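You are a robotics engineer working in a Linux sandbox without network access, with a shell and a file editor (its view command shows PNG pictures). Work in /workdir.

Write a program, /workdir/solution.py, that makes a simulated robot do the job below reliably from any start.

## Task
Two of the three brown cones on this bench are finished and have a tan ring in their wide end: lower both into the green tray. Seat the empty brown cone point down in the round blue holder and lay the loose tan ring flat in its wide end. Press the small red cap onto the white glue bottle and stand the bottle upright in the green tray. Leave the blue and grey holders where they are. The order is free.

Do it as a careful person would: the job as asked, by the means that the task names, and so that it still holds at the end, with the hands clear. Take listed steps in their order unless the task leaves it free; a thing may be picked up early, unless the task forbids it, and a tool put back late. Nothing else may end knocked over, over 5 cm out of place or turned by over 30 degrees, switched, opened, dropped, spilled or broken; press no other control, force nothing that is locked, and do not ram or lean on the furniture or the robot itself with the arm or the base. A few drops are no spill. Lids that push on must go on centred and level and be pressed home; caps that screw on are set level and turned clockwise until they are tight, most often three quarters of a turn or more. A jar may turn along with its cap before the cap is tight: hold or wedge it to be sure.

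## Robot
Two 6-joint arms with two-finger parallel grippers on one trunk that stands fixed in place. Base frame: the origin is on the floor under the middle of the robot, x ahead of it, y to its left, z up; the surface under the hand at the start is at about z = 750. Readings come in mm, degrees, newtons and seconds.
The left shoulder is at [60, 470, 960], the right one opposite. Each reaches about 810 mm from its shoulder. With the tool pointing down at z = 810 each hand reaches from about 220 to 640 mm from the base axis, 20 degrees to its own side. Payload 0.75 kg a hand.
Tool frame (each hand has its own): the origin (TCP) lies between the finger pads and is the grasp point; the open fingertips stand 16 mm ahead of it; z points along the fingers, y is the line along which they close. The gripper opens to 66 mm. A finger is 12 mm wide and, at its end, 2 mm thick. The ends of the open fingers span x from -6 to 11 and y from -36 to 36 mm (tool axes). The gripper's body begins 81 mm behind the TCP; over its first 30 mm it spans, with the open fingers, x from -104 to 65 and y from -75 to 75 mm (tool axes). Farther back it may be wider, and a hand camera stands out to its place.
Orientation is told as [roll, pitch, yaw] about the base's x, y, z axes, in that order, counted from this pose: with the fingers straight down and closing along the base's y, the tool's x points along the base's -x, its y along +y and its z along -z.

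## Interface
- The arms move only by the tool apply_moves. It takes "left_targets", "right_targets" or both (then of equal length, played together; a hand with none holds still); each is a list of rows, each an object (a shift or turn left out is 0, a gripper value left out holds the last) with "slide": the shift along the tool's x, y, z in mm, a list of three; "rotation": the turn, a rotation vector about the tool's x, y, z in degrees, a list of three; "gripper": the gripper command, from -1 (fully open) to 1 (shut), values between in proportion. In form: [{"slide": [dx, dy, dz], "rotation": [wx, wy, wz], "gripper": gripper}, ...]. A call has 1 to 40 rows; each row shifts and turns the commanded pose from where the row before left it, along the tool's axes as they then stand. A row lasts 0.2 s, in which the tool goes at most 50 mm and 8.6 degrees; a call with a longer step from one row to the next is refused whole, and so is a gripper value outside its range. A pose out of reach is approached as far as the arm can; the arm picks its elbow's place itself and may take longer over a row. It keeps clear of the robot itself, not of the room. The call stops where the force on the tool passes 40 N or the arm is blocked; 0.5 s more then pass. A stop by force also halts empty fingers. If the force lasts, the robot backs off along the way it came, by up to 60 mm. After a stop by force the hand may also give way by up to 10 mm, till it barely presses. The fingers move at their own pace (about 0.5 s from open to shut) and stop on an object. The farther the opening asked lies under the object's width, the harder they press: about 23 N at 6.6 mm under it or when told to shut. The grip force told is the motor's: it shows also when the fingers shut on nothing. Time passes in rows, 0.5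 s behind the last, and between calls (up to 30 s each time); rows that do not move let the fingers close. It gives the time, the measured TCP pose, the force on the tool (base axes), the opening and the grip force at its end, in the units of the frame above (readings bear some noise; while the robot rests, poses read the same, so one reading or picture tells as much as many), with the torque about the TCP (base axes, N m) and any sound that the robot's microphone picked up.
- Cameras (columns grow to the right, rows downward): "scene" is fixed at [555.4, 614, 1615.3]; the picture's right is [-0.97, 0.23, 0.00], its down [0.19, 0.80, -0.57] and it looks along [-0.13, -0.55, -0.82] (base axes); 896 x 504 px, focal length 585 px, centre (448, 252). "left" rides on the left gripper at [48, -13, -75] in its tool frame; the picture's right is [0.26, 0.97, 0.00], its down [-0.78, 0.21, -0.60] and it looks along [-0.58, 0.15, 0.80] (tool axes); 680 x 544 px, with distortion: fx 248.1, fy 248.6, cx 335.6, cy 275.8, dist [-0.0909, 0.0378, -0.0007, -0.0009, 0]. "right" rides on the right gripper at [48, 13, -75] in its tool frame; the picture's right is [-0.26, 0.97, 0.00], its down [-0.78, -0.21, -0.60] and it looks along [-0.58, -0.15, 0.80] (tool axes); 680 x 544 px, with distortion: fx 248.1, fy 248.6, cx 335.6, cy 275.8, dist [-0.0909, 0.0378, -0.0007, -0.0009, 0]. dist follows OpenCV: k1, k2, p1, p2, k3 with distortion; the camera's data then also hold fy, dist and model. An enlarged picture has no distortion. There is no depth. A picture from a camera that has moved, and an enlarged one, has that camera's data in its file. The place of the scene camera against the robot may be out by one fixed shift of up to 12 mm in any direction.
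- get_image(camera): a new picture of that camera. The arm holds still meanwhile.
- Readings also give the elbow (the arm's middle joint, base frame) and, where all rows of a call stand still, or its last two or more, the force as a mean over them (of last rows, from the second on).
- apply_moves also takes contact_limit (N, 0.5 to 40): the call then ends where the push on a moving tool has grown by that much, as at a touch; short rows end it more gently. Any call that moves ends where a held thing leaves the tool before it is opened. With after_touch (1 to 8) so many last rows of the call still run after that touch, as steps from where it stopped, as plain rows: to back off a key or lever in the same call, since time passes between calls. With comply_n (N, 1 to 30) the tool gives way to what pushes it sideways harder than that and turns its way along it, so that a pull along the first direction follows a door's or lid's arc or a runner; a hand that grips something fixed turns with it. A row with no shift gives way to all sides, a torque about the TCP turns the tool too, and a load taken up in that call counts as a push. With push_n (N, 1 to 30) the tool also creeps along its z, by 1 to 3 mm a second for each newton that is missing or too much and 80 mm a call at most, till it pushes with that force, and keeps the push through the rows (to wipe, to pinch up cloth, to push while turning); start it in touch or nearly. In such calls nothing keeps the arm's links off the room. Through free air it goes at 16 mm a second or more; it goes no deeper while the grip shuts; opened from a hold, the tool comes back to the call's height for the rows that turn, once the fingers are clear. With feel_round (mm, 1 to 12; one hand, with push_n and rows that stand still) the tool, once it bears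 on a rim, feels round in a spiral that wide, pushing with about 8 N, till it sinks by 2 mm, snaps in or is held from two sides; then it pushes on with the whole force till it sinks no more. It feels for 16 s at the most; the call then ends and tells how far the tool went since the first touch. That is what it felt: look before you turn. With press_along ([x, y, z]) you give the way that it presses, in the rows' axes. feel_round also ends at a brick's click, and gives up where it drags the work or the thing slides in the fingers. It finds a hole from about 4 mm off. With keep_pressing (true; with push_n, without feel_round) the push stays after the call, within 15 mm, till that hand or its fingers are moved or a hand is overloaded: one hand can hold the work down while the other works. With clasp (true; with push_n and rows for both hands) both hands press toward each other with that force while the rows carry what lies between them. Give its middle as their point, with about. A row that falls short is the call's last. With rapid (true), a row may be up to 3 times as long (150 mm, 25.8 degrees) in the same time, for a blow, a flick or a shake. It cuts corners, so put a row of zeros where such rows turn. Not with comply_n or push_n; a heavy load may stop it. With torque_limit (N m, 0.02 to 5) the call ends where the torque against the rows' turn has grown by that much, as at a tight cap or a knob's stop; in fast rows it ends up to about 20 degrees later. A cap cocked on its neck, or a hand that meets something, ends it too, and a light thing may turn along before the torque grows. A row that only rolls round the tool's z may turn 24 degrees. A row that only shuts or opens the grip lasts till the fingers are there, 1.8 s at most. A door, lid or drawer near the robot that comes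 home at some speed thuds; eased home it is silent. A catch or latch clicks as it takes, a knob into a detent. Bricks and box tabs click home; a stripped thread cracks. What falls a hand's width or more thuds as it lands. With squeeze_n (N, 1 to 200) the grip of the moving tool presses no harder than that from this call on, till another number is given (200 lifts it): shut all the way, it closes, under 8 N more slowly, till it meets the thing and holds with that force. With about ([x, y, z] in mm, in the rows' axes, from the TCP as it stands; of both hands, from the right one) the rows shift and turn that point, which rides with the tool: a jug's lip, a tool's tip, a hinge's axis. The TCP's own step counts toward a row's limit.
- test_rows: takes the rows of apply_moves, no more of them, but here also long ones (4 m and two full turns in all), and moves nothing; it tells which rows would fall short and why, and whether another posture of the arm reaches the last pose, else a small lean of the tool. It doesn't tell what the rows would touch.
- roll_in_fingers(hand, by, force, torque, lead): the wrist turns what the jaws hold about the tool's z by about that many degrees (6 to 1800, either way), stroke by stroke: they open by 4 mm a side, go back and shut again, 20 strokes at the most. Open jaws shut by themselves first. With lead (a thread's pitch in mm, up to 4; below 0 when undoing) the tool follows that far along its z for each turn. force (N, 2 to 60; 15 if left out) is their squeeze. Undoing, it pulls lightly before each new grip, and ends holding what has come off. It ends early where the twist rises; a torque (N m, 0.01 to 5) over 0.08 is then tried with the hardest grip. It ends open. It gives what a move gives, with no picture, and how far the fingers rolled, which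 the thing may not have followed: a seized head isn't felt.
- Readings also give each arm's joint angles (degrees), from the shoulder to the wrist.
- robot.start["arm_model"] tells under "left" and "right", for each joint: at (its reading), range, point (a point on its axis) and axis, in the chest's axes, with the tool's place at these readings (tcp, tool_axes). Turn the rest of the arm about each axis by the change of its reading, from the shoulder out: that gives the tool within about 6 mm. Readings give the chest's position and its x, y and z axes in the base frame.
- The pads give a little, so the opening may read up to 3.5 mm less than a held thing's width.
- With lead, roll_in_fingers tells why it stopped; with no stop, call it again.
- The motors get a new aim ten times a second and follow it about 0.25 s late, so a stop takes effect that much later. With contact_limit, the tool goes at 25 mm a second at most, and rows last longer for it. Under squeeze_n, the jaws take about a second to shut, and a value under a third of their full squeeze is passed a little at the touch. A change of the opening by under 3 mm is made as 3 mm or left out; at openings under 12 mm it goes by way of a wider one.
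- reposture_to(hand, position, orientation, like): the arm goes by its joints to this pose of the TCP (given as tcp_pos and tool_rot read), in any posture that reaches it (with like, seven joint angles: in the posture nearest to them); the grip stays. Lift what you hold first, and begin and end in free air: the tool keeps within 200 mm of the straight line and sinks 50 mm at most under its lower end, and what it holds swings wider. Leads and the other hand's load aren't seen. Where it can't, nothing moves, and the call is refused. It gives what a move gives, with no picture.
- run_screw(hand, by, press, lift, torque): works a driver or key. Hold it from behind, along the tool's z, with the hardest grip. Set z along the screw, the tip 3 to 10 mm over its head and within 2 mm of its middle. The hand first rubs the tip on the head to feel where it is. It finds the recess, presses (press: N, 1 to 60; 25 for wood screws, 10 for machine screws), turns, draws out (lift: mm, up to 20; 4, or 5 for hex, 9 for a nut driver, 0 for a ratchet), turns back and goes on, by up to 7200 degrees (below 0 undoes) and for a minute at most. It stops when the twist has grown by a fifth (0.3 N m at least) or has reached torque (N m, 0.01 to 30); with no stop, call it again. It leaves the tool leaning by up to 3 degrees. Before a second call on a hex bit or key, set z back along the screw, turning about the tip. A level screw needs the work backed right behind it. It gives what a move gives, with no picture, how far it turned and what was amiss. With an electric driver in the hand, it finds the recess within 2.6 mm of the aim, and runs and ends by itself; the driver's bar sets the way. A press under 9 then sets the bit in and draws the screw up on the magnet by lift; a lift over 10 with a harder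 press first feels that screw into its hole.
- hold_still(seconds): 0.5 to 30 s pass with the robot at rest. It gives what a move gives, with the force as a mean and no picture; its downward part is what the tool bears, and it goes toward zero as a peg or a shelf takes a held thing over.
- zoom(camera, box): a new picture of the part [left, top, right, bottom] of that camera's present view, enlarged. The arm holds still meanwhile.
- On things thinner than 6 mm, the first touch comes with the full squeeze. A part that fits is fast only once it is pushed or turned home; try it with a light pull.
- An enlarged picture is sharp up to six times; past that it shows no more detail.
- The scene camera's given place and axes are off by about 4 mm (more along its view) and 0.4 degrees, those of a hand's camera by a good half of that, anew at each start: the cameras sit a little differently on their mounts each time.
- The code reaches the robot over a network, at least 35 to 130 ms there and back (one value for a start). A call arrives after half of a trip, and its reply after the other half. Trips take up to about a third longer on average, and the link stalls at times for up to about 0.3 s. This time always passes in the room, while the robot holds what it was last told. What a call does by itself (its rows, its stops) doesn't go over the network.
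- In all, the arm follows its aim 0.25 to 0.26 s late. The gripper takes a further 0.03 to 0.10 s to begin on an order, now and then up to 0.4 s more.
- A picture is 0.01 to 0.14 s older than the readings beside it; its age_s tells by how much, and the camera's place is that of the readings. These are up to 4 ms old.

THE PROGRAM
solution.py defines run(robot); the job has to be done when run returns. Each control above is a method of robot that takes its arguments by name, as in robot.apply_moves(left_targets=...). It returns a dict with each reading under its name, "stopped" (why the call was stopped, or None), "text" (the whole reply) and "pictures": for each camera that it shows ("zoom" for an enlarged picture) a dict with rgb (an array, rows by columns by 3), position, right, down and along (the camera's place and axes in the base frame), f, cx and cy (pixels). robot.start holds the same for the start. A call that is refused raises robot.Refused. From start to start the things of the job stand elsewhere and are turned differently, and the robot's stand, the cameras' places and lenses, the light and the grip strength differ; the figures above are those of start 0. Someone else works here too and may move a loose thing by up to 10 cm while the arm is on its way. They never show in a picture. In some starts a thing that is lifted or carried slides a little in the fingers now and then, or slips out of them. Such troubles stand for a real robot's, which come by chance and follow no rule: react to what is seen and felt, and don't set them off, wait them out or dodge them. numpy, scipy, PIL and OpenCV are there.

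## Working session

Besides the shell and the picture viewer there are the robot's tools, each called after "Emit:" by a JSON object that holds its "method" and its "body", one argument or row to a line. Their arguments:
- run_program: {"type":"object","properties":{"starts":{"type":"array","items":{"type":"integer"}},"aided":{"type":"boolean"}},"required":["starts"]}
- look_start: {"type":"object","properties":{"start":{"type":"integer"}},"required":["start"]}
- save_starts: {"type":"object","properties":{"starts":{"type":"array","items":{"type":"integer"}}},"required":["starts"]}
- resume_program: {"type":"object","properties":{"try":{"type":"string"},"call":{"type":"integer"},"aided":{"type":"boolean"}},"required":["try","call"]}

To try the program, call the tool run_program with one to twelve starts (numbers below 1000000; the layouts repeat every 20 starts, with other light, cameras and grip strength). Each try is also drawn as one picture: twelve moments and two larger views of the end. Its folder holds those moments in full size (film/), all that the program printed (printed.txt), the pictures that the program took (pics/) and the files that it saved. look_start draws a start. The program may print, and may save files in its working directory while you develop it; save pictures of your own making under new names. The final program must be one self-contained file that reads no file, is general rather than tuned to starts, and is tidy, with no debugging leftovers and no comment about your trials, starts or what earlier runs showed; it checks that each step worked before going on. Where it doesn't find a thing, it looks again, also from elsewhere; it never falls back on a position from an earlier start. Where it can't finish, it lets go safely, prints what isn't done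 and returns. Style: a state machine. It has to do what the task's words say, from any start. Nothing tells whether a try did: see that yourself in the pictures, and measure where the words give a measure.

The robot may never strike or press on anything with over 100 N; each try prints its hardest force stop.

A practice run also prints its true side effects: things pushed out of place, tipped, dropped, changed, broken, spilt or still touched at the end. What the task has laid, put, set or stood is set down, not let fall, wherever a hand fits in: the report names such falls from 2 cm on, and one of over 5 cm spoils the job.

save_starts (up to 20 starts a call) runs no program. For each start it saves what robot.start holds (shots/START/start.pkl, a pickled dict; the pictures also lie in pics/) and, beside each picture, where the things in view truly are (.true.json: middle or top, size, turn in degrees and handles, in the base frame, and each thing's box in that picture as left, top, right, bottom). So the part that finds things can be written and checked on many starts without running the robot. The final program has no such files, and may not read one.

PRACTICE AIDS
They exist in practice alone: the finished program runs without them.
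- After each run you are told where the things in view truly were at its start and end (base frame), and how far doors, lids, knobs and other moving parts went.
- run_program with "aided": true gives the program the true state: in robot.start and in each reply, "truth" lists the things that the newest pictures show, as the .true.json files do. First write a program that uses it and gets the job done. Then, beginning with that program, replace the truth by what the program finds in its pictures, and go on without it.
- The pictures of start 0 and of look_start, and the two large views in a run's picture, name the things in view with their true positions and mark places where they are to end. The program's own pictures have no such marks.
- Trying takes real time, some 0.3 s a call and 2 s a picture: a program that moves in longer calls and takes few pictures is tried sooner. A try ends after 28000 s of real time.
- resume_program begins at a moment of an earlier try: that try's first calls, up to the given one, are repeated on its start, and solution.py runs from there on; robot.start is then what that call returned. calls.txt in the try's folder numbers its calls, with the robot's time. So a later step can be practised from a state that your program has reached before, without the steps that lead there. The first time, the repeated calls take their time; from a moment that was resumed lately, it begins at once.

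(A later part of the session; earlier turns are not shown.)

```bash
cd /workdir; cat src/c_vision.py
```

```text
# ---------------------------------------------------------------- vision

# For log(red / green), log(blue / green) and log brightness, all against the bench top: the range
# of each colour, and how far outside it the likeness has fallen to a half.
COLOURS = {
    "brown": ((0.16, 0.45, 0.10), (-0.30, 0.08, 0.15), (-3.2, -0.9, 0.35)),
    "tan": ((0.10, 0.30, 0.06), (-0.45, -0.14, 0.06), (-1.9, -0.1, 0.3)),
    "blue": ((-0.60, -0.17, 0.10), (0.24, 0.70, 0.10), (-2.2, -0.2, 0.4)),
    "green": ((-0.90, -0.30, 0.14), (-0.42, -0.08, 0.10), (-0.45, 0.1, 0.5)),
    "red": ((0.75, 2.00, 0.25), (-0.45, 0.15, 0.20), (-3.4, -0.6, 0.4)),
    "grey": ((-0.17, 0.00, 0.08), (-0.04, 0.12, 0.06), (-1.6, -0.25, 0.3)),
    "white": ((-0.20, 0.05, 0.15), (-0.10, 0.12, 0.10), (-1.1, 0.3, 0.3)),
    "bench": ((-0.12, 0.17, 0.03), (-0.17, 0.12, 0.03), (-1.1, 0.8, 0.12)),
    "black": ((-0.30, 0.12, 0.06), (-0.25, 0.45, 0.06), (-5.0, -1.1, 0.2)),
}
PALE = {"white": 0.08, "grey": 0.12}
GRAZING = 0.22


def sample(image, uv):
    uv = np.asarray(uv, np.float32)
    flat = uv.reshape(len(uv), -1, 2)
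    values = cv2.remap(image, flat, None, cv2.INTER_LINEAR, borderMode=cv2.BORDER_REPLICATE)
    return values.reshape(uv.shape[:-1] + image.shape[2:])


def bench_colour(rgb):
    """The colour of the pale bench top, which fills much of any overview."""
    pixels = cv2.blur(rgb, (5, 5))[::3, ::3].reshape(-1, 3).astype(float) + 1
    tint = np.log(pixels / pixels[:, 1:2])
    pale = ((np.abs(tint[:, 0]) < 0.2) & (np.abs(tint[:, 2] + 0.08) < 0.25)
            & (pixels[:, 1] > 90) & (pixels.max(1) < 235))
    if pale.sum() < 200:
        return np.array([160.0, 165.0, 150.0])
    return np.exp(np.median(tint[pale], axis=0)) * np.percentile(pixels[pale, 1], 60)


def camera_pose(picture):
    axes = np.c_[picture["right"], picture["down"], picture["along"]]
    return pose(picture["position"], Rotation.from_matrix(axes).as_matrix())


class View:
    """A picture and the camera that took it. Blinds are things that only hide others."""

    def __init__(self, picture, camera, white, blinds, viewpoint):
        self.camera, self.blinds, self.viewpoint = camera, blinds, viewpoint
        self.f = np.array([picture["f"], picture.get("fy", picture["f"])])
        self.c = np.array([picture["cx"], picture["cy"]])
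        self.dist = np.array(picture.get("dist", np.zeros(5)), float)
        self.rgb = picture["rgb"]
        self.size = np.array(self.rgb.shape[1::-1])
        balanced = (cv2.GaussianBlur(self.rgb.astype(np.float32), (0, 0), 0.7) + 1.5) / white.astype(np.float32)
        self.tone = np.sqrt(balanced)
        logs = np.log(balanced)
        self.features = (logs[..., 0] - logs[..., 1], logs[..., 2] - logs[..., 1], logs[..., 1])
        self.maps = {}

    def likeness(self, colour, blur=0):
        """For each pixel, from 0 to 1, how well it fits the colour."""
        if (colour, blur) not in self.maps:
            if blur:
                result = cv2.GaussianBlur(self.likeness(colour), (0, 0), blur)
            else:
                result = 1 / (1 + sum(((value - np.clip(value, low, high)) / soft) ** 2
                                      for value, (low, high, soft) in zip(self.features, COLOURS[colour])))
                if colour in PALE:
                    result *= np.clip(0.15 + self.coolness / PALE[colour], 0, 1)
            self.maps[colour, blur] = result
        return self.maps[colour, blur]

    def coolness(self):
        """How much bluer each pixel is than the bench around it; this tells pale things from the bench."""
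        cool, pale = self.features[1] - 0.5 * self.features[0], self.likeness("bench")
        sums = [cv2.blur(cv2.blur(image, (121, 121)), (121, 121)) for image in (cool * pale, pale)]
        overall = (cool * pale).sum() / (pale.sum() + 1)
        return cv2.GaussianBlur(cool, (0, 0), 0.8) - (sums[0] + 0.2 * overall) / (sums[1] + 0.2)

    def project(self, points):
        """Pixels of the points, and which of them lie in the picture."""
        q = apply(inverse(self.camera.T), points)
        x, y = (q[..., k] / np.maximum(q[..., 2], 1.0) for k in (0, 1))
        r2 = x * x + y * y
        k1, k2, p1, p2 = self.dist[:4]
        near = np.minimum(r2, 3.0)
        radial = 1 + k1 * near + k2 * near ** 2
        u = (x * radial + 2 * p1 * x * y + p2 * (r2 + 2 * x * x)) * self.f[0] + self.c[0]
        v = (y * radial + 2 * p2 * x * y + p1 * (r2 + 2 * y * y)) * self.f[1] + self.c[1]
        inside = (q[..., 2] > 10) & (r2 < 3.0) & (u > 3) & (v > 3) & (u < self.size[0] - 4) & (v < self.size[1] - 4)
        return np.stack([u, v], -1), inside

    def pixel(self, point):
        """The size of a pixel at the point, in mm."""
        return np.linalg.norm(point - self.camera.position, axis=-1) / self.f[0]

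    def hidden(self, points, things, colour=None):
        """Which points lie behind one of the things, or in front of one of this colour."""
        eye, hidden = self.camera.position, np.zeros(len(points), bool)
        rays = unit(points - eye)
        for thing in things:
            way = thing.middle - eye
            if (way @ way - np.maximum(rays @ way, 0) ** 2 < thing.shape.radius ** 2).any():
                back = inverse(thing.T)
                limit = np.inf if thing.shape.colour == colour else 1.0
                hidden |= thing.shape.hides(apply(back, eye), apply(back, points), limit)
        return hidden

    def covers(self, thing):
        way = apply(inverse(self.camera.T), thing.middle)
        return (np.abs(way[:2]) - 1.6 * thing.shape.radius < 0.6 * self.size / self.f * way[2]).all()


def spread(ends, out, spacing):
    """Evenly spaced points on the edges, each with its edge's outward direction."""
    reach = np.r_[0, np.cumsum(np.linalg.norm(ends[:, 1] - ends[:, 0], axis=1))]
    n = int(np.clip(reach[-1] / spacing, 8, 160))
    at = (np.arange(n) + 0.5) * reach[-1] / n
    k = np.searchsorted(reach, at) - 1
    t = ((at - reach[k]) / (reach[k + 1] - reach[k]))[:, None]
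    return ends[k, 0] * (1 - t) + ends[k, 1] * t, out[k]


def silhouette(shape, eye, spacing):
    """Points on the edges that bound the shape and its hole, with directions off the shape."""
    points, outs = [np.zeros((0, 3))], [np.zeros((0, 3))]
    for part in shape.outlined:
        ends, out = part.outline(eye)
        if len(ends):
            p, out = spread(ends, out, spacing)
            free = np.ones(len(p), bool)
            for other in shape.outlined:
                if other is not part:
                    free &= np.isinf(other.entry(eye, p + 0.3 * out - eye))
            points.append(p[free])
            outs.append(out[free])
    for rim, other in zip(shape.hole, shape.hole[::-1]):
        ends = np.stack([rim, np.roll(rim, -1, axis=0)], axis=1)
        out = unit(np.cross(ends[:, 0] - eye, ends[:, 1] - eye))
        out *= np.sign(((rim.mean(0) - rim) * out).sum(1))[:, None]
        p, out = spread(ends, out, spacing / 2)
        across = eye + (p - eye) * (other[0, 2] - eye[2]) / (rim[0, 2] - eye[2] + 1e-9)
        free = np.linalg.norm(across[:, :2], axis=1) < np.linalg.norm(other[0, :2])
        points.append(p[free])
        outs.append(out[free])
    return np.vstack(points), np.vstack(outs)


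class Outline:
    """Points on a thing's outline that the view should show, given what else is there."""

    def __init__(self, view, thing, others=()):
        self.view, self.colour = view, thing.shape.colour
        self.eye, T = view.camera.position, thing.T
        points, outs = silhouette(thing.shape, apply(inverse(T), self.eye), max(2.5 * view.pixel(thing.middle), 1.0))
        self.total = max(len(points), 1)
        points, outs = apply(T, points), outs @ T[:3, :3].T
        keep = view.project(points)[1]
        if thing.shape is TRAY:
            keep &= unit(self.eye - points)[:, 2] > GRAZING
        margin = 2.0 * view.pixel(points[keep])[:, None] * outs[keep]
        probes = np.vstack([points[keep] + margin, points[keep] - margin])
        keep[keep] = ~view.hidden(probes, [o for o in others if o is not thing], self.colour).reshape(2, -1).any(0)
        self.points, outs = points[keep], outs[keep]
        self.count = len(self.points)
        uv = view.project(self.points + 0.1 * np.eye(4, 3)[:, None])[0]
        self.uv, self.slope = uv[3], np.moveaxis(uv[:3] - uv[3], 0, -1) / 0.1
        along = np.einsum("nij,nj->ni", self.slope, np.cross(outs, self.points - self.eye))
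        normal = unit(along[:, ::-1] * [1, -1])
        self.normal = normal * np.sign(np.einsum("ni,nij,nj->n", normal, self.slope, outs))[:, None]
        self.pixels_per_mm = np.linalg.norm(np.einsum("ni,nij->nj", self.normal, self.slope), axis=1)

    def flow(self):
        """How each point moves in the picture with a small nudge about the base's origin."""
        return np.concatenate([self.slope, np.radians(np.cross(self.points[:, None], self.slope))], axis=2)

    def measure(self, reach):
        """How far outward the true edge lies at each point, and how sure that is."""
        offsets = np.arange(-reach - 3, reach + 3.1, 0.5)
        uv = self.uv[:, None] + offsets[:, None] * self.normal[:, None]
        sideways = self.normal[:, None, ::-1] * [1, -1]
        tone = sum(sample(self.view.tone, uv + k * sideways) for k in (-1, 0, 1)) / 3
        like = sum(sample(self.view.likeness(self.colour), uv + k * sideways) for k in (-1, 0, 1)) / 3
        step = np.linalg.norm(tone[:, 7:-5] - tone[:, 5:-7], axis=-1)
        inner = np.maximum(like[:, 3:-11], like[:, 1:-13])
        outer = np.minimum(like[:, 11:-3], like[:, 13:-1])
        if self.colour in PALE:
            step = np.hypot(step, 0.05 * np.maximum(like[:, 5:-7] - like[:, 7:-5], 0))
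            fitting, faint = (0.2 + 0.8 * inner) * (1 - 0.5 * outer), 0.015
        else:
            fitting, faint = np.minimum(2 * inner, 1) * np.clip(1.85 - 1.7 * outer / inner, 0.1, 1), 0.04
        offsets, before, at, after = offsets[7:-7], step[:, :-2], step[:, 1:-1], step[:, 2:]
        worth = fitting * at ** 2 / (at ** 2 + faint ** 2) * (at >= before) * (at > after)
        liking = worth * (at + 0.02) ** 0.3 * np.exp(-0.5 * (offsets / reach) ** 2)
        peaks = offsets + 0.5 * np.clip(0.5 * (after - before) / np.maximum(2 * at - before - after, 1e-6), -0.5, 0.5)
        best = np.arange(self.count), liking.argmax(1)
        return peaks[best], worth[best]

    def agreement(self):
        """From 0 to 1, how well the picture bears the outline out."""
        if self.count < 8:
            return 0.0
        offset, worth = self.measure(4)
        return float(np.mean(np.minimum(1.5 * worth, 1) * np.exp(-(offset / (1 + 0.5 * self.pixels_per_mm)) ** 4)))


class Fit:
    """Corrects a belief so that the outlines of some things meet the edges in one view."""

    def __init__(self, belief, view, things, others):
        self.belief, self.view, self.things = belief, view, list(things)
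        self.others = self.things + [o for o in others if o not in self.things] + view.blinds
        self.before = [(owner, dict(vars(owner))) for owner in belief.spans]
        self.root = np.linalg.cholesky(belief.covariance)
        self.moved = np.zeros(len(self.root))
        self.remaining = np.eye(len(self.root))

    def outlines(self):
        """Each outline in sight, with how its points move for each unit of the belief's doubt."""
        camera = self.belief.levers(self.view.camera)
        for thing in self.things:
            outline = Outline(self.view, thing, self.others)
            if outline.count >= 8:
                yield outline, outline.flow() @ ((self.belief.levers(thing) - camera) @ self.root)

    def step(self, step):
        self.moved += step
        self.belief.correct(self.root @ step)

    def search(self):
        """Lays the outlines roughly on their colours, where the doubt is too wide for edges."""
        found = [(o, flow, slice(None, None, max(1, o.count // 36))) for o, flow in self.outlines()
                 if o.colour != "black"]
        if not found:
            return
        flows = np.vstack([np.vstack(flow[some]) for _, flow, some in found])
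        sizes, ways = np.linalg.svd(flows / np.sqrt(len(flows) / 2), full_matrices=False)[1:]
        ways, random = ways[:6], np.random.default_rng(0)
        mean, scatter = np.zeros(6), 1.2 * np.eye(6)
        for blur in (8, 5, 3, 2, 2):
            if sizes[0] < max(blur, 3):
                continue
            tries = mean + random.standard_normal((800, 6)) @ scatter.T
            tries[0] = mean
            score = -0.01 * ((tries + ways @ self.moved) ** 2).sum(1)
            for outline, flow, some in found:
                uv = outline.uv[some] + np.moveaxis(flow[some] @ ways.T @ tries.T, -1, 0)
                like, depth = self.view.likeness(outline.colour, blur), 0.8 * blur * outline.normal[some]
                contrast = sample(like, uv - depth) - sample(like, uv + depth)
                score += contrast.mean(1) * min(1.0, outline.count / 40)
            best = tries[np.argsort(-score)[:32]]
            mean = best[:8].mean(0)
            scatter = 1.2 * np.linalg.cholesky(np.cov(best.T) + 1e-4 * np.eye(6))
        self.step(mean @ ways)

    def refine(self, reaches=(10, 6, 4, 3)):
        """Robust least squares. Each outline may also swell and shift a little, as no model is exact."""
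        n = len(self.moved)
        for reach in reaches:
            found = list(self.outlines())
            if not found:
                break
            rows, offsets, worths, noises = [], [], [], []
            for k, (outline, flow) in enumerate(found):
                noise = 0.4 + 0.2 * outline.pixels_per_mm
                own = np.zeros((outline.count, len(found), 3))
                own[:, k] = noise[:, None] * np.c_[np.ones(outline.count), 0.5 * outline.normal]
                rows.append(np.c_[np.einsum("ni,nij->nj", outline.normal, flow), own.reshape(outline.count, -1)])
                offset, worth = outline.measure(reach)
                offsets.append(offset)
                worths.append(worth * min(1.0, 20.0 / outline.count))
                noises.append(noise)
            J, offset, worth, noise = (np.concatenate(x) for x in (rows, offsets, worths, noises))
            step, moved = np.zeros(J.shape[1]), np.r_[self.moved, np.zeros(3 * len(found))]
            for width in (reach, reach / 2, reach / 3, reach / 4):
                weight = worth / noise ** 2 / (1 + ((offset - J @ step) / np.maximum(width, noise)) ** 2) ** 2
                information = J.T @ (J * weight[:, None]) + np.eye(len(step))
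                step = np.linalg.solve(information, J.T @ (weight * offset) - moved)
            self.remaining = np.linalg.inv(information)[:n, :n]
            self.step(step[:n])
        for thing in self.things:
            outline = Outline(self.view, thing, self.others)
            thing.seen, thing.quality = outline.count / outline.total, outline.agreement()
        for rider in self.things:
            if rider.carrier in self.things and rider.seen > 0.3:
                rider.carrier.quality += max(rider.quality - rider.carrier.quality, 0) / 2

    def keep(self):
        covariance = self.root @ self.remaining @ self.root.T
        self.belief.covariance = (covariance + covariance.T) / 2 + 1e-9 * np.eye(len(covariance))

    def undo(self):
        for owner, state in self.before:
            vars(owner).update(state, **{key: vars(owner)[key] for key in ("seen", "quality") if key in state})


def unexplained(view, colour, others):
    """The colour's likeness, without what known things account for."""
    like = view.likeness(colour) ** (1 if colour in PALE else 2)
    for other in others:
        if other.shape is not TRAY and (other.shape.colour == colour or colour in ("tan", "white")):
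            for part in other.shape.parts:
                uv, inside = view.project(apply(other.T, part.points))
                if inside.any():
                    corners = np.clip(uv, -5000, 5000).round().astype(np.int32)
                    cv2.fillConvexPoly(like, cv2.convexHull(corners), 0.0)
    return like


def hunches(view, thing, others, rests, low, high):
    """Poses, best first, at which the thing's outline would fall on edges of its colour."""
    shape = thing.shape
    step = max(2.5, shape.radius / 15)
    grid = step * (box(range(20), range(20), (9.5,)) - 9.5)
    half, top = 10 * step + shape.radius / 2, max(apply(rest, shape.points)[:, 2].max() for rest in rests)
    corners = box((-half, half), (-half, half), (0, top))
    like = unexplained(view, shape.colour, others)
    found, blurred = [], {}
    for x, y in itertools.product(*(np.arange(a + 10 * step, b + 10 * step, 20 * step) for a, b in zip(low, high))):
        anchor = np.array([x, y, BENCH_Z])
        uv, inside = view.project(anchor + np.r_[corners, grid[::21]])
        if not inside.any():
            continue
        (left, top), (right, bottom) = np.clip([uv.min(0), uv.max(0)], 0, view.size).astype(int)
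        if like[top:bottom, left:right].sum() * view.pixel(anchor) ** 2 < 0.1 * shape.radius ** 2:
            continue
        blur = int(np.clip(round(0.5 * step / view.pixel(anchor)), 1, 8))
        if blur not in blurred:
            blurred[blur] = cv2.GaussianBlur(like, (0, 0), 0.8 * blur)
        for rest in rests:
            outline = Outline(view, thing.at(shifted(rest, anchor)))
            if outline.count < 8:
                continue
            some = slice(None, None, max(1, outline.count // 28))
            uv, inside = view.project(outline.points[some] + grid[:, None])
            inner, outer = (sample(blurred[blur], uv + side * blur * outline.normal[some]) for side in (-1.3, 1.3))
            score = ((inner - outer) * inside).mean(1) * np.sqrt(outline.count / outline.total)
            found.append((score.max(), shifted(rest, anchor + grid[score.argmax()])))
    best = []
    for score, T in sorted(found, key=lambda item: -item[0]):
        alike = sum(np.linalg.norm(apply(T, shape.centre) - apply(B, shape.centre)) < shape.radius / 2 for B in best)
        if score > 0.08 and alike < 4 and len(best) < 12:
            best.append(T)
    return best


def merit(thing):
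    return thing.quality * min(1.0, 0.4 + thing.seen) * (thing.seen > 0.2)


def astray(thing):
    return thing.seen > 0.15 and thing.quality < 0.28


def try_out(view, trial, slack, others, riders=(), search=False):
    """Fits a trial pose, along with what rides on the thing, without changing what is believed."""
    belief = Belief()
    belief.restart(trial, slack)
    copies = [Thing(rider.name, rider.shape, rider.local, trial) for rider in riders]
    fit = Fit(belief, view, [trial] + copies, others)
    if search:
        fit.search()
    fit.refine((6, 4, 3))
    return trial


def grounded(view, thing, others):
    """Whether the view shows bench or tray around the thing, as opposed to the room beyond."""
    points = loop(thing.shape.radius + 12, BENCH_Z) + thing.middle * [1, 1, 0]
    uv, inside = view.project(points)
    inside &= ~view.hidden(points, others + view.blinds + [thing])
    ground = np.maximum(*(sample(view.likeness(colour), uv) for colour in ("bench", "green")))
    return inside.sum() < 6 or ground[inside].mean() > 0.45


def detect(view, thing, riders, others, rests, low, high):
    """The thing at poses that fit the view, between two corners of the bench.

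    If something rides on it, that is looked for instead, as it stands out better.
    """
    mark, offset = (riders[0], riders[0].local) if riders else (thing, np.eye(4))
    rests = [shifted(rest @ offset, -apply(rest @ offset, mark.centre) * [1, 1, 0]) for rest in rests]
    slack = [0.15 * thing.shape.radius + 3] * 2 + [max(2, thing.shape.radius / 25), 0.5, 0.5, 12]
    for T in hunches(view, mark, others, rests, low, high):
        trial = try_out(view, thing.at(T @ inverse(offset)), slack, others, riders)
        if (low < trial.middle[:2]).all() and (trial.middle[:2] < high).all() and grounded(view, trial, others):
            yield trial
```

```bash
cd /workdir; cat src/d_arm.py src/e_world.py | cut -c1-130 | head -c 29500
```

```text
# ---------------------------------------------------------------- arms
# Joints: waist, shoulder, elbow, forearm roll, wrist pitch, wrist roll.

SHOULDER = np.array([60.0, 470.0, 0.0])
UPPER_ARM = np.array([59.55, 0.0, 300.0])
FOREARM = 300.0
HAND = 199.8
FULLY_OPEN = 66.0
LOWEST_JOINTS = np.array([-110, -80, 42, -165, -98, -166])
HIGHEST_JOINTS = np.array([110, 63, 165, 165, 118, 166])
SINGULAR_PITCH = 12.0
STIFFNESS = np.array([2.0, 2.35, 2.6, 0.9, 0.6, 0.3])  # N m for each degree by which a joint trails
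ARM_SLACK = np.array([1.5, 1.0, 1.0, 3.0, 3.0, 3.0, 5.0, 5.0, 4.0])
ARM_DRIFT = np.array([0.1, 0.08, 0.08, 0.3, 0.25, 0.3, 0.3, 0.3, 0.3])
MOUNT_SLACK = np.array([3.0, 3.0, 3.0, 0.25, 0.25, 0.25])


class Trouble(Exception):
    """A step did not go as planned."""


class OutOfReach(Trouble):
    """The arm has no usable posture for a pose."""


def links(shoulder, q):
    """The poses of upper arm, forearm, wrist and tool."""
    upper = pose(shoulder, rot_z(q[0]) @ rot_y(q[1]))
    fore = upper @ pose(UPPER_ARM, rot_y(q[2]))
    wrist = fore @ pose(FOREARM * UP, rot_z(q[3]) @ rot_y(q[4]))
    return upper, fore, wrist, wrist @ pose(HAND * UP, rot_z(q[5]))


def joint_levers(shoulder, q):
    """The nudge about the base's origin that a degree of each joint gives the tool."""
    upper, fore, wrist, _ = links(shoulder, q)
    axes = np.array([UP, upper[:3, 1], fore[:3, 1], fore[:3, 2], wrist[:3, 1], wrist[:3, 2]])
    points = np.array([link[:3, 3] for link in (upper, upper, fore, wrist, wrist, wrist)])
    return np.c_[np.radians(np.cross(points, axes)), axes].T


def solutions(shoulder, T):
    """Joints for the tool poses, for both signs of the wrist pitch; NaN where out of reach."""
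    way = T[..., :3, 3] - HAND * T[..., :3, 2] - shoulder
    out, length = np.hypot(way[..., 0], way[..., 1]), np.linalg.norm(UPPER_ARM)
    cosine = ((way ** 2).sum(-1) - length ** 2 - FOREARM ** 2) / (2 * length * FOREARM)
    bend = np.arccos(np.where(np.abs(cosine) < 1, cosine, np.nan))
    lean = np.arctan2(out, way[..., 2]) - np.arctan2(FOREARM * np.sin(bend), length + FOREARM * np.cos(bend))
    crank = np.arctan2(UPPER_ARM[0], UPPER_ARM[2])
    arm = np.degrees([np.arctan2(way[..., 1], way[..., 0]), lean - crank, bend + crank])
    W = rot_y(-arm[1] - arm[2]) @ rot_z(-arm[0]) @ T[..., :3, :3]
    return np.array([np.stack([*arm, *np.degrees([np.arctan2(k * W[..., 1, 2], k * W[..., 0, 2]),
                                                  k * np.arccos(np.clip(W[..., 2, 2], -1, 1)),
                                                  np.arctan2(k * W[..., 2, 1], -k * W[..., 2, 0])])], -1)
                     for k in (1, -1)])


def row(A, B):
    """The row of apply_moves that leads from pose A to pose B."""
    step = inverse(A) @ B
    return {"slide": step[:3, 3].tolist(), "rotation": to_rotvec(step[:3, :3]).tolist()}


class Arm:
    """One arm. q holds the joints as read; T is the true tool pose, as far as pictures tell it."""

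    def __init__(self, robot, side, belief, sounds):
        self.robot, self.side, self.belief, self.sounds = robot, side, belief, sounds
        self.outward = 1 if side == "left" else -1
        self.signs = np.array([-self.outward, 1, 1, -self.outward, 1, -self.outward])
        self.shoulder = robot.start["chest position"] + self.outward * SHOULDER * [self.outward, 1, 1]
        self.errors = np.zeros(9)
        self.extra_lead = np.zeros((3, 6))
        self.q, self.held, self.in_step = None, None, False
        belief.restart(self, ARM_SLACK)
        self.note(robot.start)
        self.command = self.q + self.lead(self.q, 0)
        self.mount = inverse(self.read(self.q)) @ camera_pose(robot.start["pictures"][side])
        self.camera = Body(self.mount, self)
        belief.restart(self.camera, MOUNT_SLACK)

    def read(self, q):
        return links(self.shoulder, q)[3]

    def true(self, q):
        return shifted(self.read(q + self.errors[:6]), self.errors[6:])

    def solve(self, T):
        """The joint readings at which the tool is truly at the poses, for both wrist postures."""
        return solutions(self.shoulder, shifted(T, -self.errors[6:])) - self.errors[:6]

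    def nearest(self, T, q):
        options = self.solve(T)
        options[:, 3::2] = q[3::2] + wrap(options[:, 3::2] - q[3::2])
        if np.isnan(options).any():
            raise OutOfReach("out of reach")
        return options[np.abs(options - q).sum(1).argmin()]

    def levers(self):
        return {self: np.c_[joint_levers(self.shoulder + self.errors[6:], self.q + self.errors[:6]), np.eye(6, 3)]}

    def correct(self, step):
        self.errors = self.errors + step
        self.T = self.true(self.q)

    def take_pose(self, T, q):
        """Adopts the joints near q that give the tool pose as read, which is finer than they are."""
        J = np.linalg.solve(lever(T[:3, 3]), joint_levers(self.shoulder, q)) * np.repeat([1, 3], 3)[:, None]
        miss = difference(T, self.read(q)) * np.repeat([1, 3], 3)
        q = q + np.linalg.solve(J.T @ J + 0.05 * np.eye(6), J.T @ miss)
        if self.q is not None:
            self.belief.loosen(self, ARM_DRIFT * np.sqrt(min(np.abs(q - self.q).max() / 30, 2)))
        self.q, self.T = q, self.true(q)

    def note(self, reply):
        R = Rotation.from_euler("xyz", reply[f"{self.side}_tool_rot"], degrees=True).as_matrix()
        joints = np.delete(reply[f"{self.side}_joint angles"], 2) * self.signs
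        self.take_pose(pose(reply[f"{self.side}_tcp_pos"], R @ FINGERS_DOWN), joints)
        self.opening = reply[f"{self.side}_opening"]

    def blades(self, opening=None):
        half = (self.opening if opening is None else opening) / 2
        return [Thing("finger", BLADES[side], pose([0, side * half, 0]), self) for side in (1, -1)]

    def behind_blades(self, opening=None):
        half = (self.opening if opening is None else opening) / 2
        return [Thing("knuckle", KNUCKLES[side], pose([0, side * half, 0]), self) for side in (1, -1)] \
            + [Thing("palm", PALM, np.eye(4), self)]

    def hand(self, opening=None):
        return self.blades(opening) + self.behind_blades(opening) + [Thing("wrist", WRIST, np.eye(4), self)]

    def whole(self):
        upper, fore = links(self.shoulder, self.q)[:2]
        return self.hand() + [Thing("link", LINK, T) for T in (upper @ pose(UPPER_ARM * [0.4, 0, 0]), fore)]

    def lead(self, q, way):
        """How far the command must lie ahead of each joint to move it that way, or to hold it (0)."""
        upper, fore, wrist, tool = (link[:3, 3] @ level(q[0]) / 300 for link in links(np.zeros(3), q))
        on_shoulder = 0.45 * fore + 0.4 * wrist + 0.15 * tool - upper
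        on_elbow = 0.65 * wrist + 0.35 * tool - fore
        sag = np.array([0, 1.08 * on_shoulder, 0.4 * on_elbow, 0, 0, 0])
        friction = np.array([0.18, 0.55 + 0.6 * abs(on_shoulder), 0.5, 0.2, 0.35, 0.22])
        return way * friction - sag + self.extra_lead[way, np.arange(6)]

    def call(self, control, **arguments):
        try:
            reply = control(**arguments)
        except self.robot.Refused as refusal:
            raise Trouble(f"refused: {refusal}") from refusal
        self.note(reply)
        self.sounds += re.findall(r"\b(snap|pop)\b", reply["text"])
        if reply["stopped"] or np.abs(self.q - self.command).max() > 15:
            self.command, self.in_step = self.q + self.lead(self.q, 0), False
            raise Trouble(f"stopped: {reply['stopped'] or 'fell short'}")
        return reply

    def send(self, commands, pace):
        """Moves the command through these joint values, at most pace mm a row."""
        rows, ends = [], []
        previous = self.command
        for command in commands:
            mm, degrees = np.linalg.norm(difference(self.read(command), self.read(previous)).reshape(2, 3), axis=1)
            n = int(max(mm / pace, degrees / 6, np.abs(command - previous).max() / 7)) + 1
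            steps = np.linspace(previous, command, n + 1)
            rows += [row(self.read(a), self.read(b)) for a, b in zip(steps, steps[1:])]
            ends += list(steps[1:])
            previous = command
        for first in range(0, len(rows), 40):
            self.command = ends[:first + 40][-1]
            self.call(self.robot.apply_moves, **{f"{self.side}_targets": rows[first:first + 40]})

    def follow(self, path, learn=True):
        """Takes the joints along the path, one point a row, and leaves them at rest."""
        commands, previous = [], self.q
        total = np.abs(np.diff(np.vstack([self.q, path]), axis=0)).sum(0)
        way = np.zeros(6, int)
        for q in path:
            before, way = way, (np.sign(q - previous) * (total > [0.05, 0.05, 0.07, 0.2, 0.15, 0.4])).astype(int)
            if (way != before)[:3].any():
                commands.append(previous + self.lead(previous, way))
            commands.append(q + self.lead(q, way))
            previous = q
        self.send(commands + commands[-1:] * 2 + [previous + self.lead(previous, 0)], 45)
        if learn:
            extra = self.extra_lead[way, np.arange(6)] + 0.5 * (previous - self.q) * np.abs(way)
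            self.extra_lead[way, np.arange(6)] = np.clip(extra, -0.7, 0.7)

    def line(self, T, pace):
        """The joints on the straight way to the tool pose."""
        path = [self.q]
        for step in between(self.T, T, pace, 5):
            path.append(self.nearest(step, path[-1]))
        return np.array(path[1:])

    def swing(self, start, end, pace):
        """The joints on the straight way in joint space."""
        coarse = np.array([self.read(q)[:3, 3] for q in np.linspace(start, end, 7)])
        length = 6 * np.linalg.norm(np.diff(coarse, axis=0), axis=1).max()
        return np.linspace(start, end, int(max(length / pace, np.abs(end - start).max() / 6)) + 2)[1:]

    def miss(self, T):
        """How far the fingertips are from where they would be at the tool pose."""
        tips = box((4,), (-20, 20), (10,))
        return np.linalg.norm(apply(T, tips) - apply(self.T, tips), axis=1).max()

    def move(self, T, pace=20, tolerance=np.inf):
        """Goes straight to the tool pose and corrects itself until it is within the tolerance."""
        self.follow(self.line(T, pace))
        for _ in range(4):
            if self.miss(T) <= tolerance:
                break
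            self.follow(self.line(T, pace))
        return self.miss(T)

    def probe(self, T):
        """Goes gently down to the tool pose without insisting. Returns how far above it the tool stays."""
        self.follow(self.line(T, 4), learn=False)
        return self.T[2, 3] - T[2, 3]

    def press(self, T, force, until):
        """Presses straight down towards the tool pose, ever harder until told or up to this force.

        The soft joints would make the tool skid sideways, so each joint is given its own share of
        the load, and what the tool still strays from the vertical through T is corrected.
        """
        correction = np.zeros(6)
        for load in np.arange(3, force + 1, 3):
            q = self.nearest(shifted(T, (self.T[2, 3] - T[2, 3]) * UP), self.q)
            correction += 0.6 * (q - self.q)
            J = np.linalg.solve(lever(T[:3, 3]), joint_levers(self.shoulder, q))
            unloaded, share = q + self.lead(q, 0) + correction, -load * np.degrees(J[2]) / 1000 / STIFFNESS
            self.send([unloaded + share] * 2, 10)
            if until() or self.T[2, 3] < T[2, 3] - 10:
                break
        self.send([unloaded + share / 3] * 2, 10)

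    def reposture(self, q):
        command, before = q + self.lead(q, 0), self.command
        T, self.command = self.read(command), command
        try:
            self.call(self.robot.reposture_to, hand=self.side, position=T[:3, 3].tolist(),
                      orientation=Rotation.from_matrix(T[:3, :3] @ FINGERS_DOWN).as_euler("xyz", degrees=True).tolist(),
                      like=np.insert(command * self.signs, 2, 0).tolist())
        except Trouble:
            self.command = before if self.command is command else self.command
            raise
        self.in_step = True

    def grip(self, opening):
        value = float(np.clip(1 - 2 * opening / FULLY_OPEN, -1, 1))
        self.call(self.robot.apply_moves, **{f"{self.side}_targets": [{"gripper": value}, {}]})


# ---------------------------------------------------------------- what is on the bench

BENCH_LOW, BENCH_HIGH = np.array([280.0, -560.0]), np.array([800.0, 560.0])
SCENE_SLACK = np.array([8.0, 8.0, 8.0, 0.4, 0.4, 0.4])
RESTING_SLACK = np.array([8.0, 8.0, 0.3, 0.3, 0.3, 10.0])
JOSTLE_SLACK = np.array([2.0, 2.0, 0.0, 0.0, 0.0, 0.5])
GRIP_SLACK = np.array([1.5, 0.6, 1.5, 2.0, 3.0, 2.0])
CREEP_SLACK = np.array([2.0, 0.2, 2.0, 0.7, 3.0, 0.7])
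SLIDE_SLACK = np.array([6.0, 0.5, 6.0, 3.0, 12.0, 3.0])
STRAY = 150.0
SURELY_FALLEN = 0.62
CONE_SEAT = 4.0
RING_SEAT = 83.0
CAP_SEAT = 79.0
PERCHES = {"ring": ("empty cone", RING_SEAT, [2.0, 2.0, 3.0, 6.0, 6.0, 6.0]),
           "cap": ("bottle", CAP_SEAT, [0.5, 0.5, 1.5, 1.0, 1.0, 1.0])}
LYING_COST = 8.0
FINGER_TIP = np.array([4.0, 0.0, 16.3])


def resting(shape, R, turns):
    """The shape lying on the level with these axes, its middle over the origin, at each turn."""
    T = pose(-R @ shape.centre, R)
    return list(pose(R=rot_z(np.array(turns))) @ shifted(T, -apply(T, shape.points)[:, 2].min() * UP))


def grips(headings, dips, height, depth, cost):
    """Tool poses with the fingertips that deep past a point on the z axis, each with its cost."""
    return [(pose(height * UP - aim(heading, dip) @ (FINGER_TIP - depth * UP), aim(heading, dip)), cost(heading, dip))
            for heading in headings for dip in dips]


def grips_astride(shape, R, waist, opening, depths):
    """Grips round the waist of the shape as it lies with these axes along x, the waist at the origin.

    The hand may be rolled about the shape's axis, with a depth given for each roll, and twisted, by
    which the closing fingers will turn the thing. It is shifted so that the open blades clear
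    both thing and ground.
    """
    points = (np.vstack([part.skin(2) for part in shape.parts]) - waist * UP) @ R.T
    tips = box((0, 9), (-opening / 2, opening / 2), (FINGER_TIP[2],))
    headings = [end + twist for end in (0, 180) for twist in range(-48, 49, 12)]
    found = []
    for roll in {side * roll for roll in depths for side in (1, -1)}:
        for T, twist in grips(headings, range(30, 151, 10), 0, depths[abs(roll)], lambda h, _: abs(wrap(h, 180))):
            T = pose(R=from_rotvec(roll * R[:, 2])) @ T
            x, y, z = apply(inverse(T), points).T
            y = y[np.abs(x - FINGER_TIP[0]) < np.where(z < FINGER_TIP[2], 10 - 0.3 * z, 0)]
            spare = (opening - np.ptp(y)) / 2
            uphill = np.sign(T[2, 1]) * max(spare - 5, 0) if roll else 0
            T = T @ pose([0, (y.max() + y.min()) / 2 + uphill, 0])
            if spare > 2.5 and apply(T, tips)[:, 2].min() > points[:, 2].min() + 1:
                found.append((T, LYING_COST + twist / 8 + abs(roll) / 30 + 2 * max(6 - spare, 0)))
    return found


ALL_ROUND, SIXTH, FLATS = range(0, 360, 15), range(0, 60, 20), range(0, 360, 60)
UPRIGHT, OVER = np.eye(3), rot_x(180)
CONE_LYING, CAP_LYING, BOTTLE_LYING = rot_y(71.5) @ rot_z(-30), rot_y(92.4), rot_y(90) @ rot_z(90)
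# How a kind of thing rests, as it should and after a fall, and the fit that counts as finding it.
# Then how it is taken: standing, or lying and at which height along its axis; the opening for that and
# the widths that the fingers may close on; how far off the hand pauses and how high it lifts at first.
Kind = collections.namedtuple("Kind", "shape usual fallen sure standing lying waist opening widths standoff lift",
                              defaults=[None] * 7)
CONES = Kind(
    CONE, resting(CONE, UPRIGHT, SIXTH), resting(CONE, CONE_LYING, ALL_ROUND) + resting(CONE, OVER, SIXTH), 0.55,
    grips(FLATS, (14, 20, 28, 35), 57.5, 0, lambda _, dip: (dip - 22) ** 2 / 60),
    grips_astride(CONE, CONE_LYING, 53, FULLY_OPEN, {0: 10, 18: 5, 30: 1.7}), 53, FULLY_OPEN, (34, 63), 75, 60)
KINDS = {
    "tray": Kind(TRAY, resting(TRAY, UPRIGHT, range(0, 180, 10)), [], 0.4),
    "blue holder": Kind(BLUE_HOLDER, [np.eye(4)], [], 0.5),
    "grey holder": Kind(GREY_HOLDER, [np.eye(4)], [], 0.5),
    "first cone": CONES,
    "second cone": CONES,
    "empty cone": CONES,
    "ring": Kind(
        RING, resting(RING, UPRIGHT, SIXTH), resting(RING, OVER, SIXTH), 0.6,
        grips(FLATS, range(50, 131, 10), 14.7, 8, lambda _, dip: abs(dip - 90) / 10),
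        None, None, FULLY_OPEN, (52, 62), 55, 40),
    "cap": Kind(
        CAP, [np.eye(4)], resting(CAP, CAP_LYING, ALL_ROUND), 0.72,
        grips(ALL_ROUND, (50, 60, 70, 80, 90, 105), 23, 8, lambda _, dip: abs(dip - 80) / 15),
        grips_astride(CAP, CAP_LYING, 19, 36, {0: 2.5}), 19, 36, (5, 15), 60, 40),
    "bottle": Kind(
        BOTTLE, resting(BOTTLE, UPRIGHT, range(0, 180, 45)), resting(BOTTLE, BOTTLE_LYING, ALL_ROUND), 0.45,
        grips(ALL_ROUND, (30, 45, 60, 75, 90, 140), 67.5, 4, lambda _, dip: abs(dip - 60) / 15),
        grips_astride(BOTTLE, BOTTLE_LYING, 70, 42, {0: 5, 15: 4, 30: 3}), 70, 42, (9, 24), 75, 40),
}
# A ring that has lodged on its cone's rim leaves no room for a grip: the shut fingertips go into its hole.
LODGED_RING = KINDS["ring"]._replace(standing=grips(ALL_ROUND, (80, 90, 100), 0, 1, lambda _, dip: abs(dip - 90) / 10),
                                     opening=0)


def kind_of(thing):
    return LODGED_RING if thing.shape is RING and isinstance(thing.carrier, Thing) else KINDS[thing.name]


class World:
    """The things found so far, and the cameras that keep them up to date."""

    def __init__(self, robot):
        self.robot, self.belief, self.things, self.sounds = robot, Belief(), {}, []
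        self.arms = {side: Arm(robot, side, self.belief, self.sounds) for side in ("left", "right")}
        self.scene = Body(camera_pose(robot.start["pictures"]["scene"]))
        self.belief.restart(self.scene, SCENE_SLACK)
        self.white = {name: bench_colour(picture["rgb"]) for name, picture in robot.start["pictures"].items()}
        self.viewpoints = set()
        self.overview = self.view("scene", robot.start["pictures"]["scene"])

    def view(self, name, picture=None):
        picture = picture or self.robot.get_image(camera=name)["pictures"][name]
        own = self.arms.get(name)
        camera = own.camera if own else self.scene
        blinds = [part for arm in self.arms.values()
                  for part in (arm.blades() + arm.behind_blades() if arm is own else arm.whole())]
        eye = camera.position
        viewpoint = next((earlier for earlier in self.viewpoints if np.linalg.norm(earlier - eye) < 80), tuple(eye))
        self.viewpoints.add(viewpoint)
        return View(picture, camera, self.white[name], blinds, viewpoint)

    def zoom(self, point, span):
        """The scene camera's view of about span mm around the point."""
        whole = self.overview
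        size = whole.size * np.clip(span / whole.pixel(point) / whole.size[1], 1 / 6, 1)
        corner = np.clip(whole.project(point)[0] - size / 2, 0, whole.size - size)
        frame = np.r_[corner, corner + size].astype(int).tolist()
        return self.view("scene", self.robot.zoom(camera="scene", box=frame)["pictures"]["zoom"])

    def snapped(self):
        """Whether the cap was heard to snap on and has not popped off since."""
        return self.sounds[-1:] == ["snap"]

    def in_tray(self, thing):
        tray = self.things.get("tray", thing)
        return tray is not thing and (np.abs(apply(inverse(tray.T), thing.middle)[:2]) < TRAY_FLOOR[:2]).all()

    def holder_of(self, thing):
        """The holder that the thing stands in, if any."""
        holders = [t for t in self.things.values() if t.shape in HOLDERS]
        if thing.shape is CONE and tilt(thing.T) < 30:
            return next((t for t in holders if np.linalg.norm((t.position - thing.middle)[:2]) < 20), None)
        return None

    def seated(self, cone):
        """Whether a cone in a holder is down in its six-sided socket, rather than lodged askew."""
        return cone.position[2] - self.holder_of(cone).position[2] < CONE_SEAT + 3.5

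    def riders(self, thing):
        return [t for t in self.things.values() if t.carrier is thing]

    def put(self, thing):
        """Enters the thing as resting on the bench, in the tray or in a holder."""
        holder = self.holder_of(thing)
        floor = BENCH_Z + (CONE_SEAT if holder else TRAY_FLOOR[2] * self.in_tray(thing))
        thing.ride(None)
        thing.local = shifted(thing.T, (floor - apply(thing.T, thing.shape.points)[:, 2].min()) * UP)
        self.things[thing.name] = thing
        play = [0, 0, 5 if thing.handled else 1, 1.5, 1.5, 0] if holder else 0
        self.belief.restart(thing, np.maximum(RESTING_SLACK, play))

    def jostle(self, thing):
        """Allows for a thing having been pushed a little by the work."""
        if thing and thing.carrier is None:
            self.belief.loosen(thing, JOSTLE_SLACK)

    def settle(self, thing):
        """Enters a thing that was let go as having come to rest in the nearest way."""
        T, middle = thing.T, thing.middle
        if tilt(T) < 30:
            rest = pose(R=rot_z(bearing(T[:3, 0])))
        else:
            rest = max(KINDS[thing.name].fallen, key=lambda rest: rest[:3, 2] @ T[:3, 2])
        thing.carrier, thing.local = None, shifted(rest, middle - apply(rest, thing.centre))
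        self.put(thing)

    def perch(self, thing, local=None):
        """Enters the ring as lying in its cone, or the cap as sitting on the bottle."""
        host, height, slack = PERCHES[thing.name]
        thing.carrier, thing.local = self.things[host], pose(height * UP) if local is None else local
        self.things[thing.name] = thing
        self.belief.restart(thing, slack)

    def apart_from(self, thing):
        return [t for t in self.things.values() if thing not in (t, t.carrier)]

    def free_spots(self, thing):
        """Spots on the bench, no nearer its edge than the holders, and a cost for what is on or beside each."""
        edge = min((t.position[0] for t in self.things.values() if t.shape in HOLDERS), default=BENCH_LOW[0] + 120)
        spots = box(edge + np.arange(15, 250, 35), range(-420, 421, 35), (BENCH_Z,))
        others = np.vstack([apply(t.T, t.shape.cloud) for t in self.apart_from(thing)])
        gaps = cKDTree(others[:, :2]).query(spots[:, :2])[0]
        uv = self.overview.project(spots[:, None] + np.vstack([loop(radius, 0) for radius in (15, 35, 55)]))[0]
        covered = (sample(self.overview.likeness("bench"), uv) < 0.3).mean(1)
        return spots[gaps > 45], (0.2 * np.maximum(85 - gaps, 0) + 60 * np.minimum(covered, 0.25))[gaps > 45]

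    def follow_slide(self, view, thing):
        """Finds the held thing anew if looser fits, lower in the fingers, show that it has slid."""
        others, riders = self.apart_from(thing), self.riders(thing)
        down = -thing.carrier.T[2, :3] * [1, 0, 1]
        starts = [(0, CREEP_SLACK)] + [(drop, SLIDE_SLACK) for drop in (0, 10, 20, 30)]
        still, *slid = (try_out(view, Thing(thing.name, thing.shape, shifted(thing.local, drop * down), thing.carrier),
                                slack, others, riders, True) for drop, slack in starts)
        best = max(slid, key=merit)
        if merit(best) > max(merit(still) + 0.12, 0.35):
            thing.local = best.local
        self.belief.loosen(thing, CREEP_SLACK)

    def update(self, view):
        """Corrects everything by the view, leaving out what is not where it was thought to be."""
        for thing in self.things.values():
            thing.seen = thing.quality = 0.0
        things = [t for t in self.things.values() if view.covers(t)]
        arm = view.camera.carrier
        fingers = [b for b in view.blinds if b.name == "finger" and b.carrier is arm and not arm.held]
        for _ in range(3):
            fit = Fit(self.belief, view, things + fingers, self.things.values())
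            fit.search()
            fit.search()
            fit.refine()
            if not any(astray(t) for t in things):
                fit.keep()
                break
            fit.undo()
            things = [t for t in things if not astray(t)]
        for thing in self.things.values():
            if merit(thing) > 0.3:
                thing.witnesses[view.viewpoint] = max(merit(thing), thing.witnesses.get(view.viewpoint, 0))
            elif astray(thing) and thing.seen > 0.5 and (arm or view.viewpoint in thing.witnesses):
                thing.witnesses = {"against": -0.45}

    def candidates(self, view, thing, near):
        """Poses of the thing that fit the view, the likelier kinds first, each with a handicap."""
        kind, others = KINDS[thing.name], self.apart_from(thing)
        low, high = BENCH_LOW, BENCH_HIGH
        if near is not None:
            low, high = np.maximum(low, near[:2] - STRAY), np.minimum(high, near[:2] + STRAY)
        disturbed = thing.handled or thing.name in self.things and thing.trust <= 0
        host, height, slack = PERCHES.get(thing.name, (None, 0, 0))
        if thing.handled and host in self.things and tilt(self.things[host].T) < 10:
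            trial = Thing(thing.name, thing.shape, pose(height * UP), self.things[host])
            yield try_out(view, trial, 3 * np.array(slack), others, search=True), -0.1
        riders = [t for t in self.riders(thing) if t.shape is CAP and self.snapped()]
        for trial in detect(view, thing, riders, others, kind.usual, low, high):
            yield trial, 0.0
        for trial in detect(view, thing, riders, others, kind.fallen, low, high) if disturbed and kind.fallen else ():
            if merit(trial) > SURELY_FALLEN:
                yield trial, 0.05

    def find(self, view, name, near=None):
        """Looks for the thing in the view and adopts a find that clearly beats what was known."""
        if name == "cap" and self.snapped():
            return False
        kind = KINDS[name]
        thing = self.things.get(name) or Thing(name, kind.shape, np.eye(4))
        earlier = max(thing.witnesses.values(), default=0) if near is None else merit(thing) + 0.15
        best, to_beat = None, max(kind.sure, merit(thing) + 0.15, earlier + 0.1)
        for trial, handicap in self.candidates(view, thing, near) if to_beat < 1 else ():
            if merit(trial) - handicap > to_beat and trial.seen > 0.35:
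                best, to_beat = trial, merit(trial) - handicap
            if to_beat > 0.93:
                break
        if best is None:
            return False
        thing.local = pose(best.position, thing.T[:3, :3]) if thing.shape in HOLDERS else best.local
        thing.carrier, thing.tan_seen = best.carrier, []
        thing.witnesses = {view.viewpoint: merit(best)}
        if best.carrier:
            self.perch(thing, best.local)
        else:
            self.put(thing)
        fit = Fit(self.belief, view, [thing], self.things.values())
        fit.refine()
        fit.keep()
        return True

    def look(self, view, wanted=None):
        """Takes the view in. Returns the things that have turned up elsewhere in it."""
        arm = view.camera.carrier
        if arm and arm.held:
            self.follow_slide(view, arm.held)
        self.update(view)
        suspect = [t for t in self.things.values() if t.carrier is None and t.seen > 0.4 and t.shape is not TRAY
                   and (t.trust < 0 or t is wanted and t.quality < KINDS[t.name].sure)]
        return [t for t in suspect if self.find(view, t.name, t.middle)]

    def note_tan(self, view, cone):
        """Notes how much tan the cone shows in its wide end, if the view can tell."""
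        points = apply(cone.T, np.vstack([loop(radius, 88) for radius in (17, 21, 25)]))
        uv, inside = view.project(points)
        inside &= ~view.hidden(points, [t for t in self.things.values() if t.carrier is not cone] + view.blinds)
        if inside.mean() > 0.3 and merit(cone) > 0.3:
            cone.tan_seen.append(sample(view.likeness("tan"), uv[inside]).mean())

    def sort_cones(self, view):
        """Names the untouched cones after what their wide ends show; the one in the blue holder is the first."""
        cones = [t for t in self.things.values() if t.shape is CONE and not t.handled]
        for cone in cones:
            self.note_tan(view, cone)
        for cone in cones:
            del self.things[cone.name]

        def misfit(cone, name):
            in_blue = self.holder_of(cone) is self.things.get("blue holder", cone)
            tan = np.mean(cone.tan_seen or 0.55)
            return abs(tan - (name != "empty cone")) + 0.01 * (in_blue != (name == "first cone"))

        free = [name for name, kind in KINDS.items() if kind is CONES and name not in self.things]
        names = min(itertools.permutations(free, len(cones)), key=lambda names: sum(map(misfit, cones, names)))
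        for cone, name in zip(cones, names):
            cone.name, self.things[name] = name, cone
```

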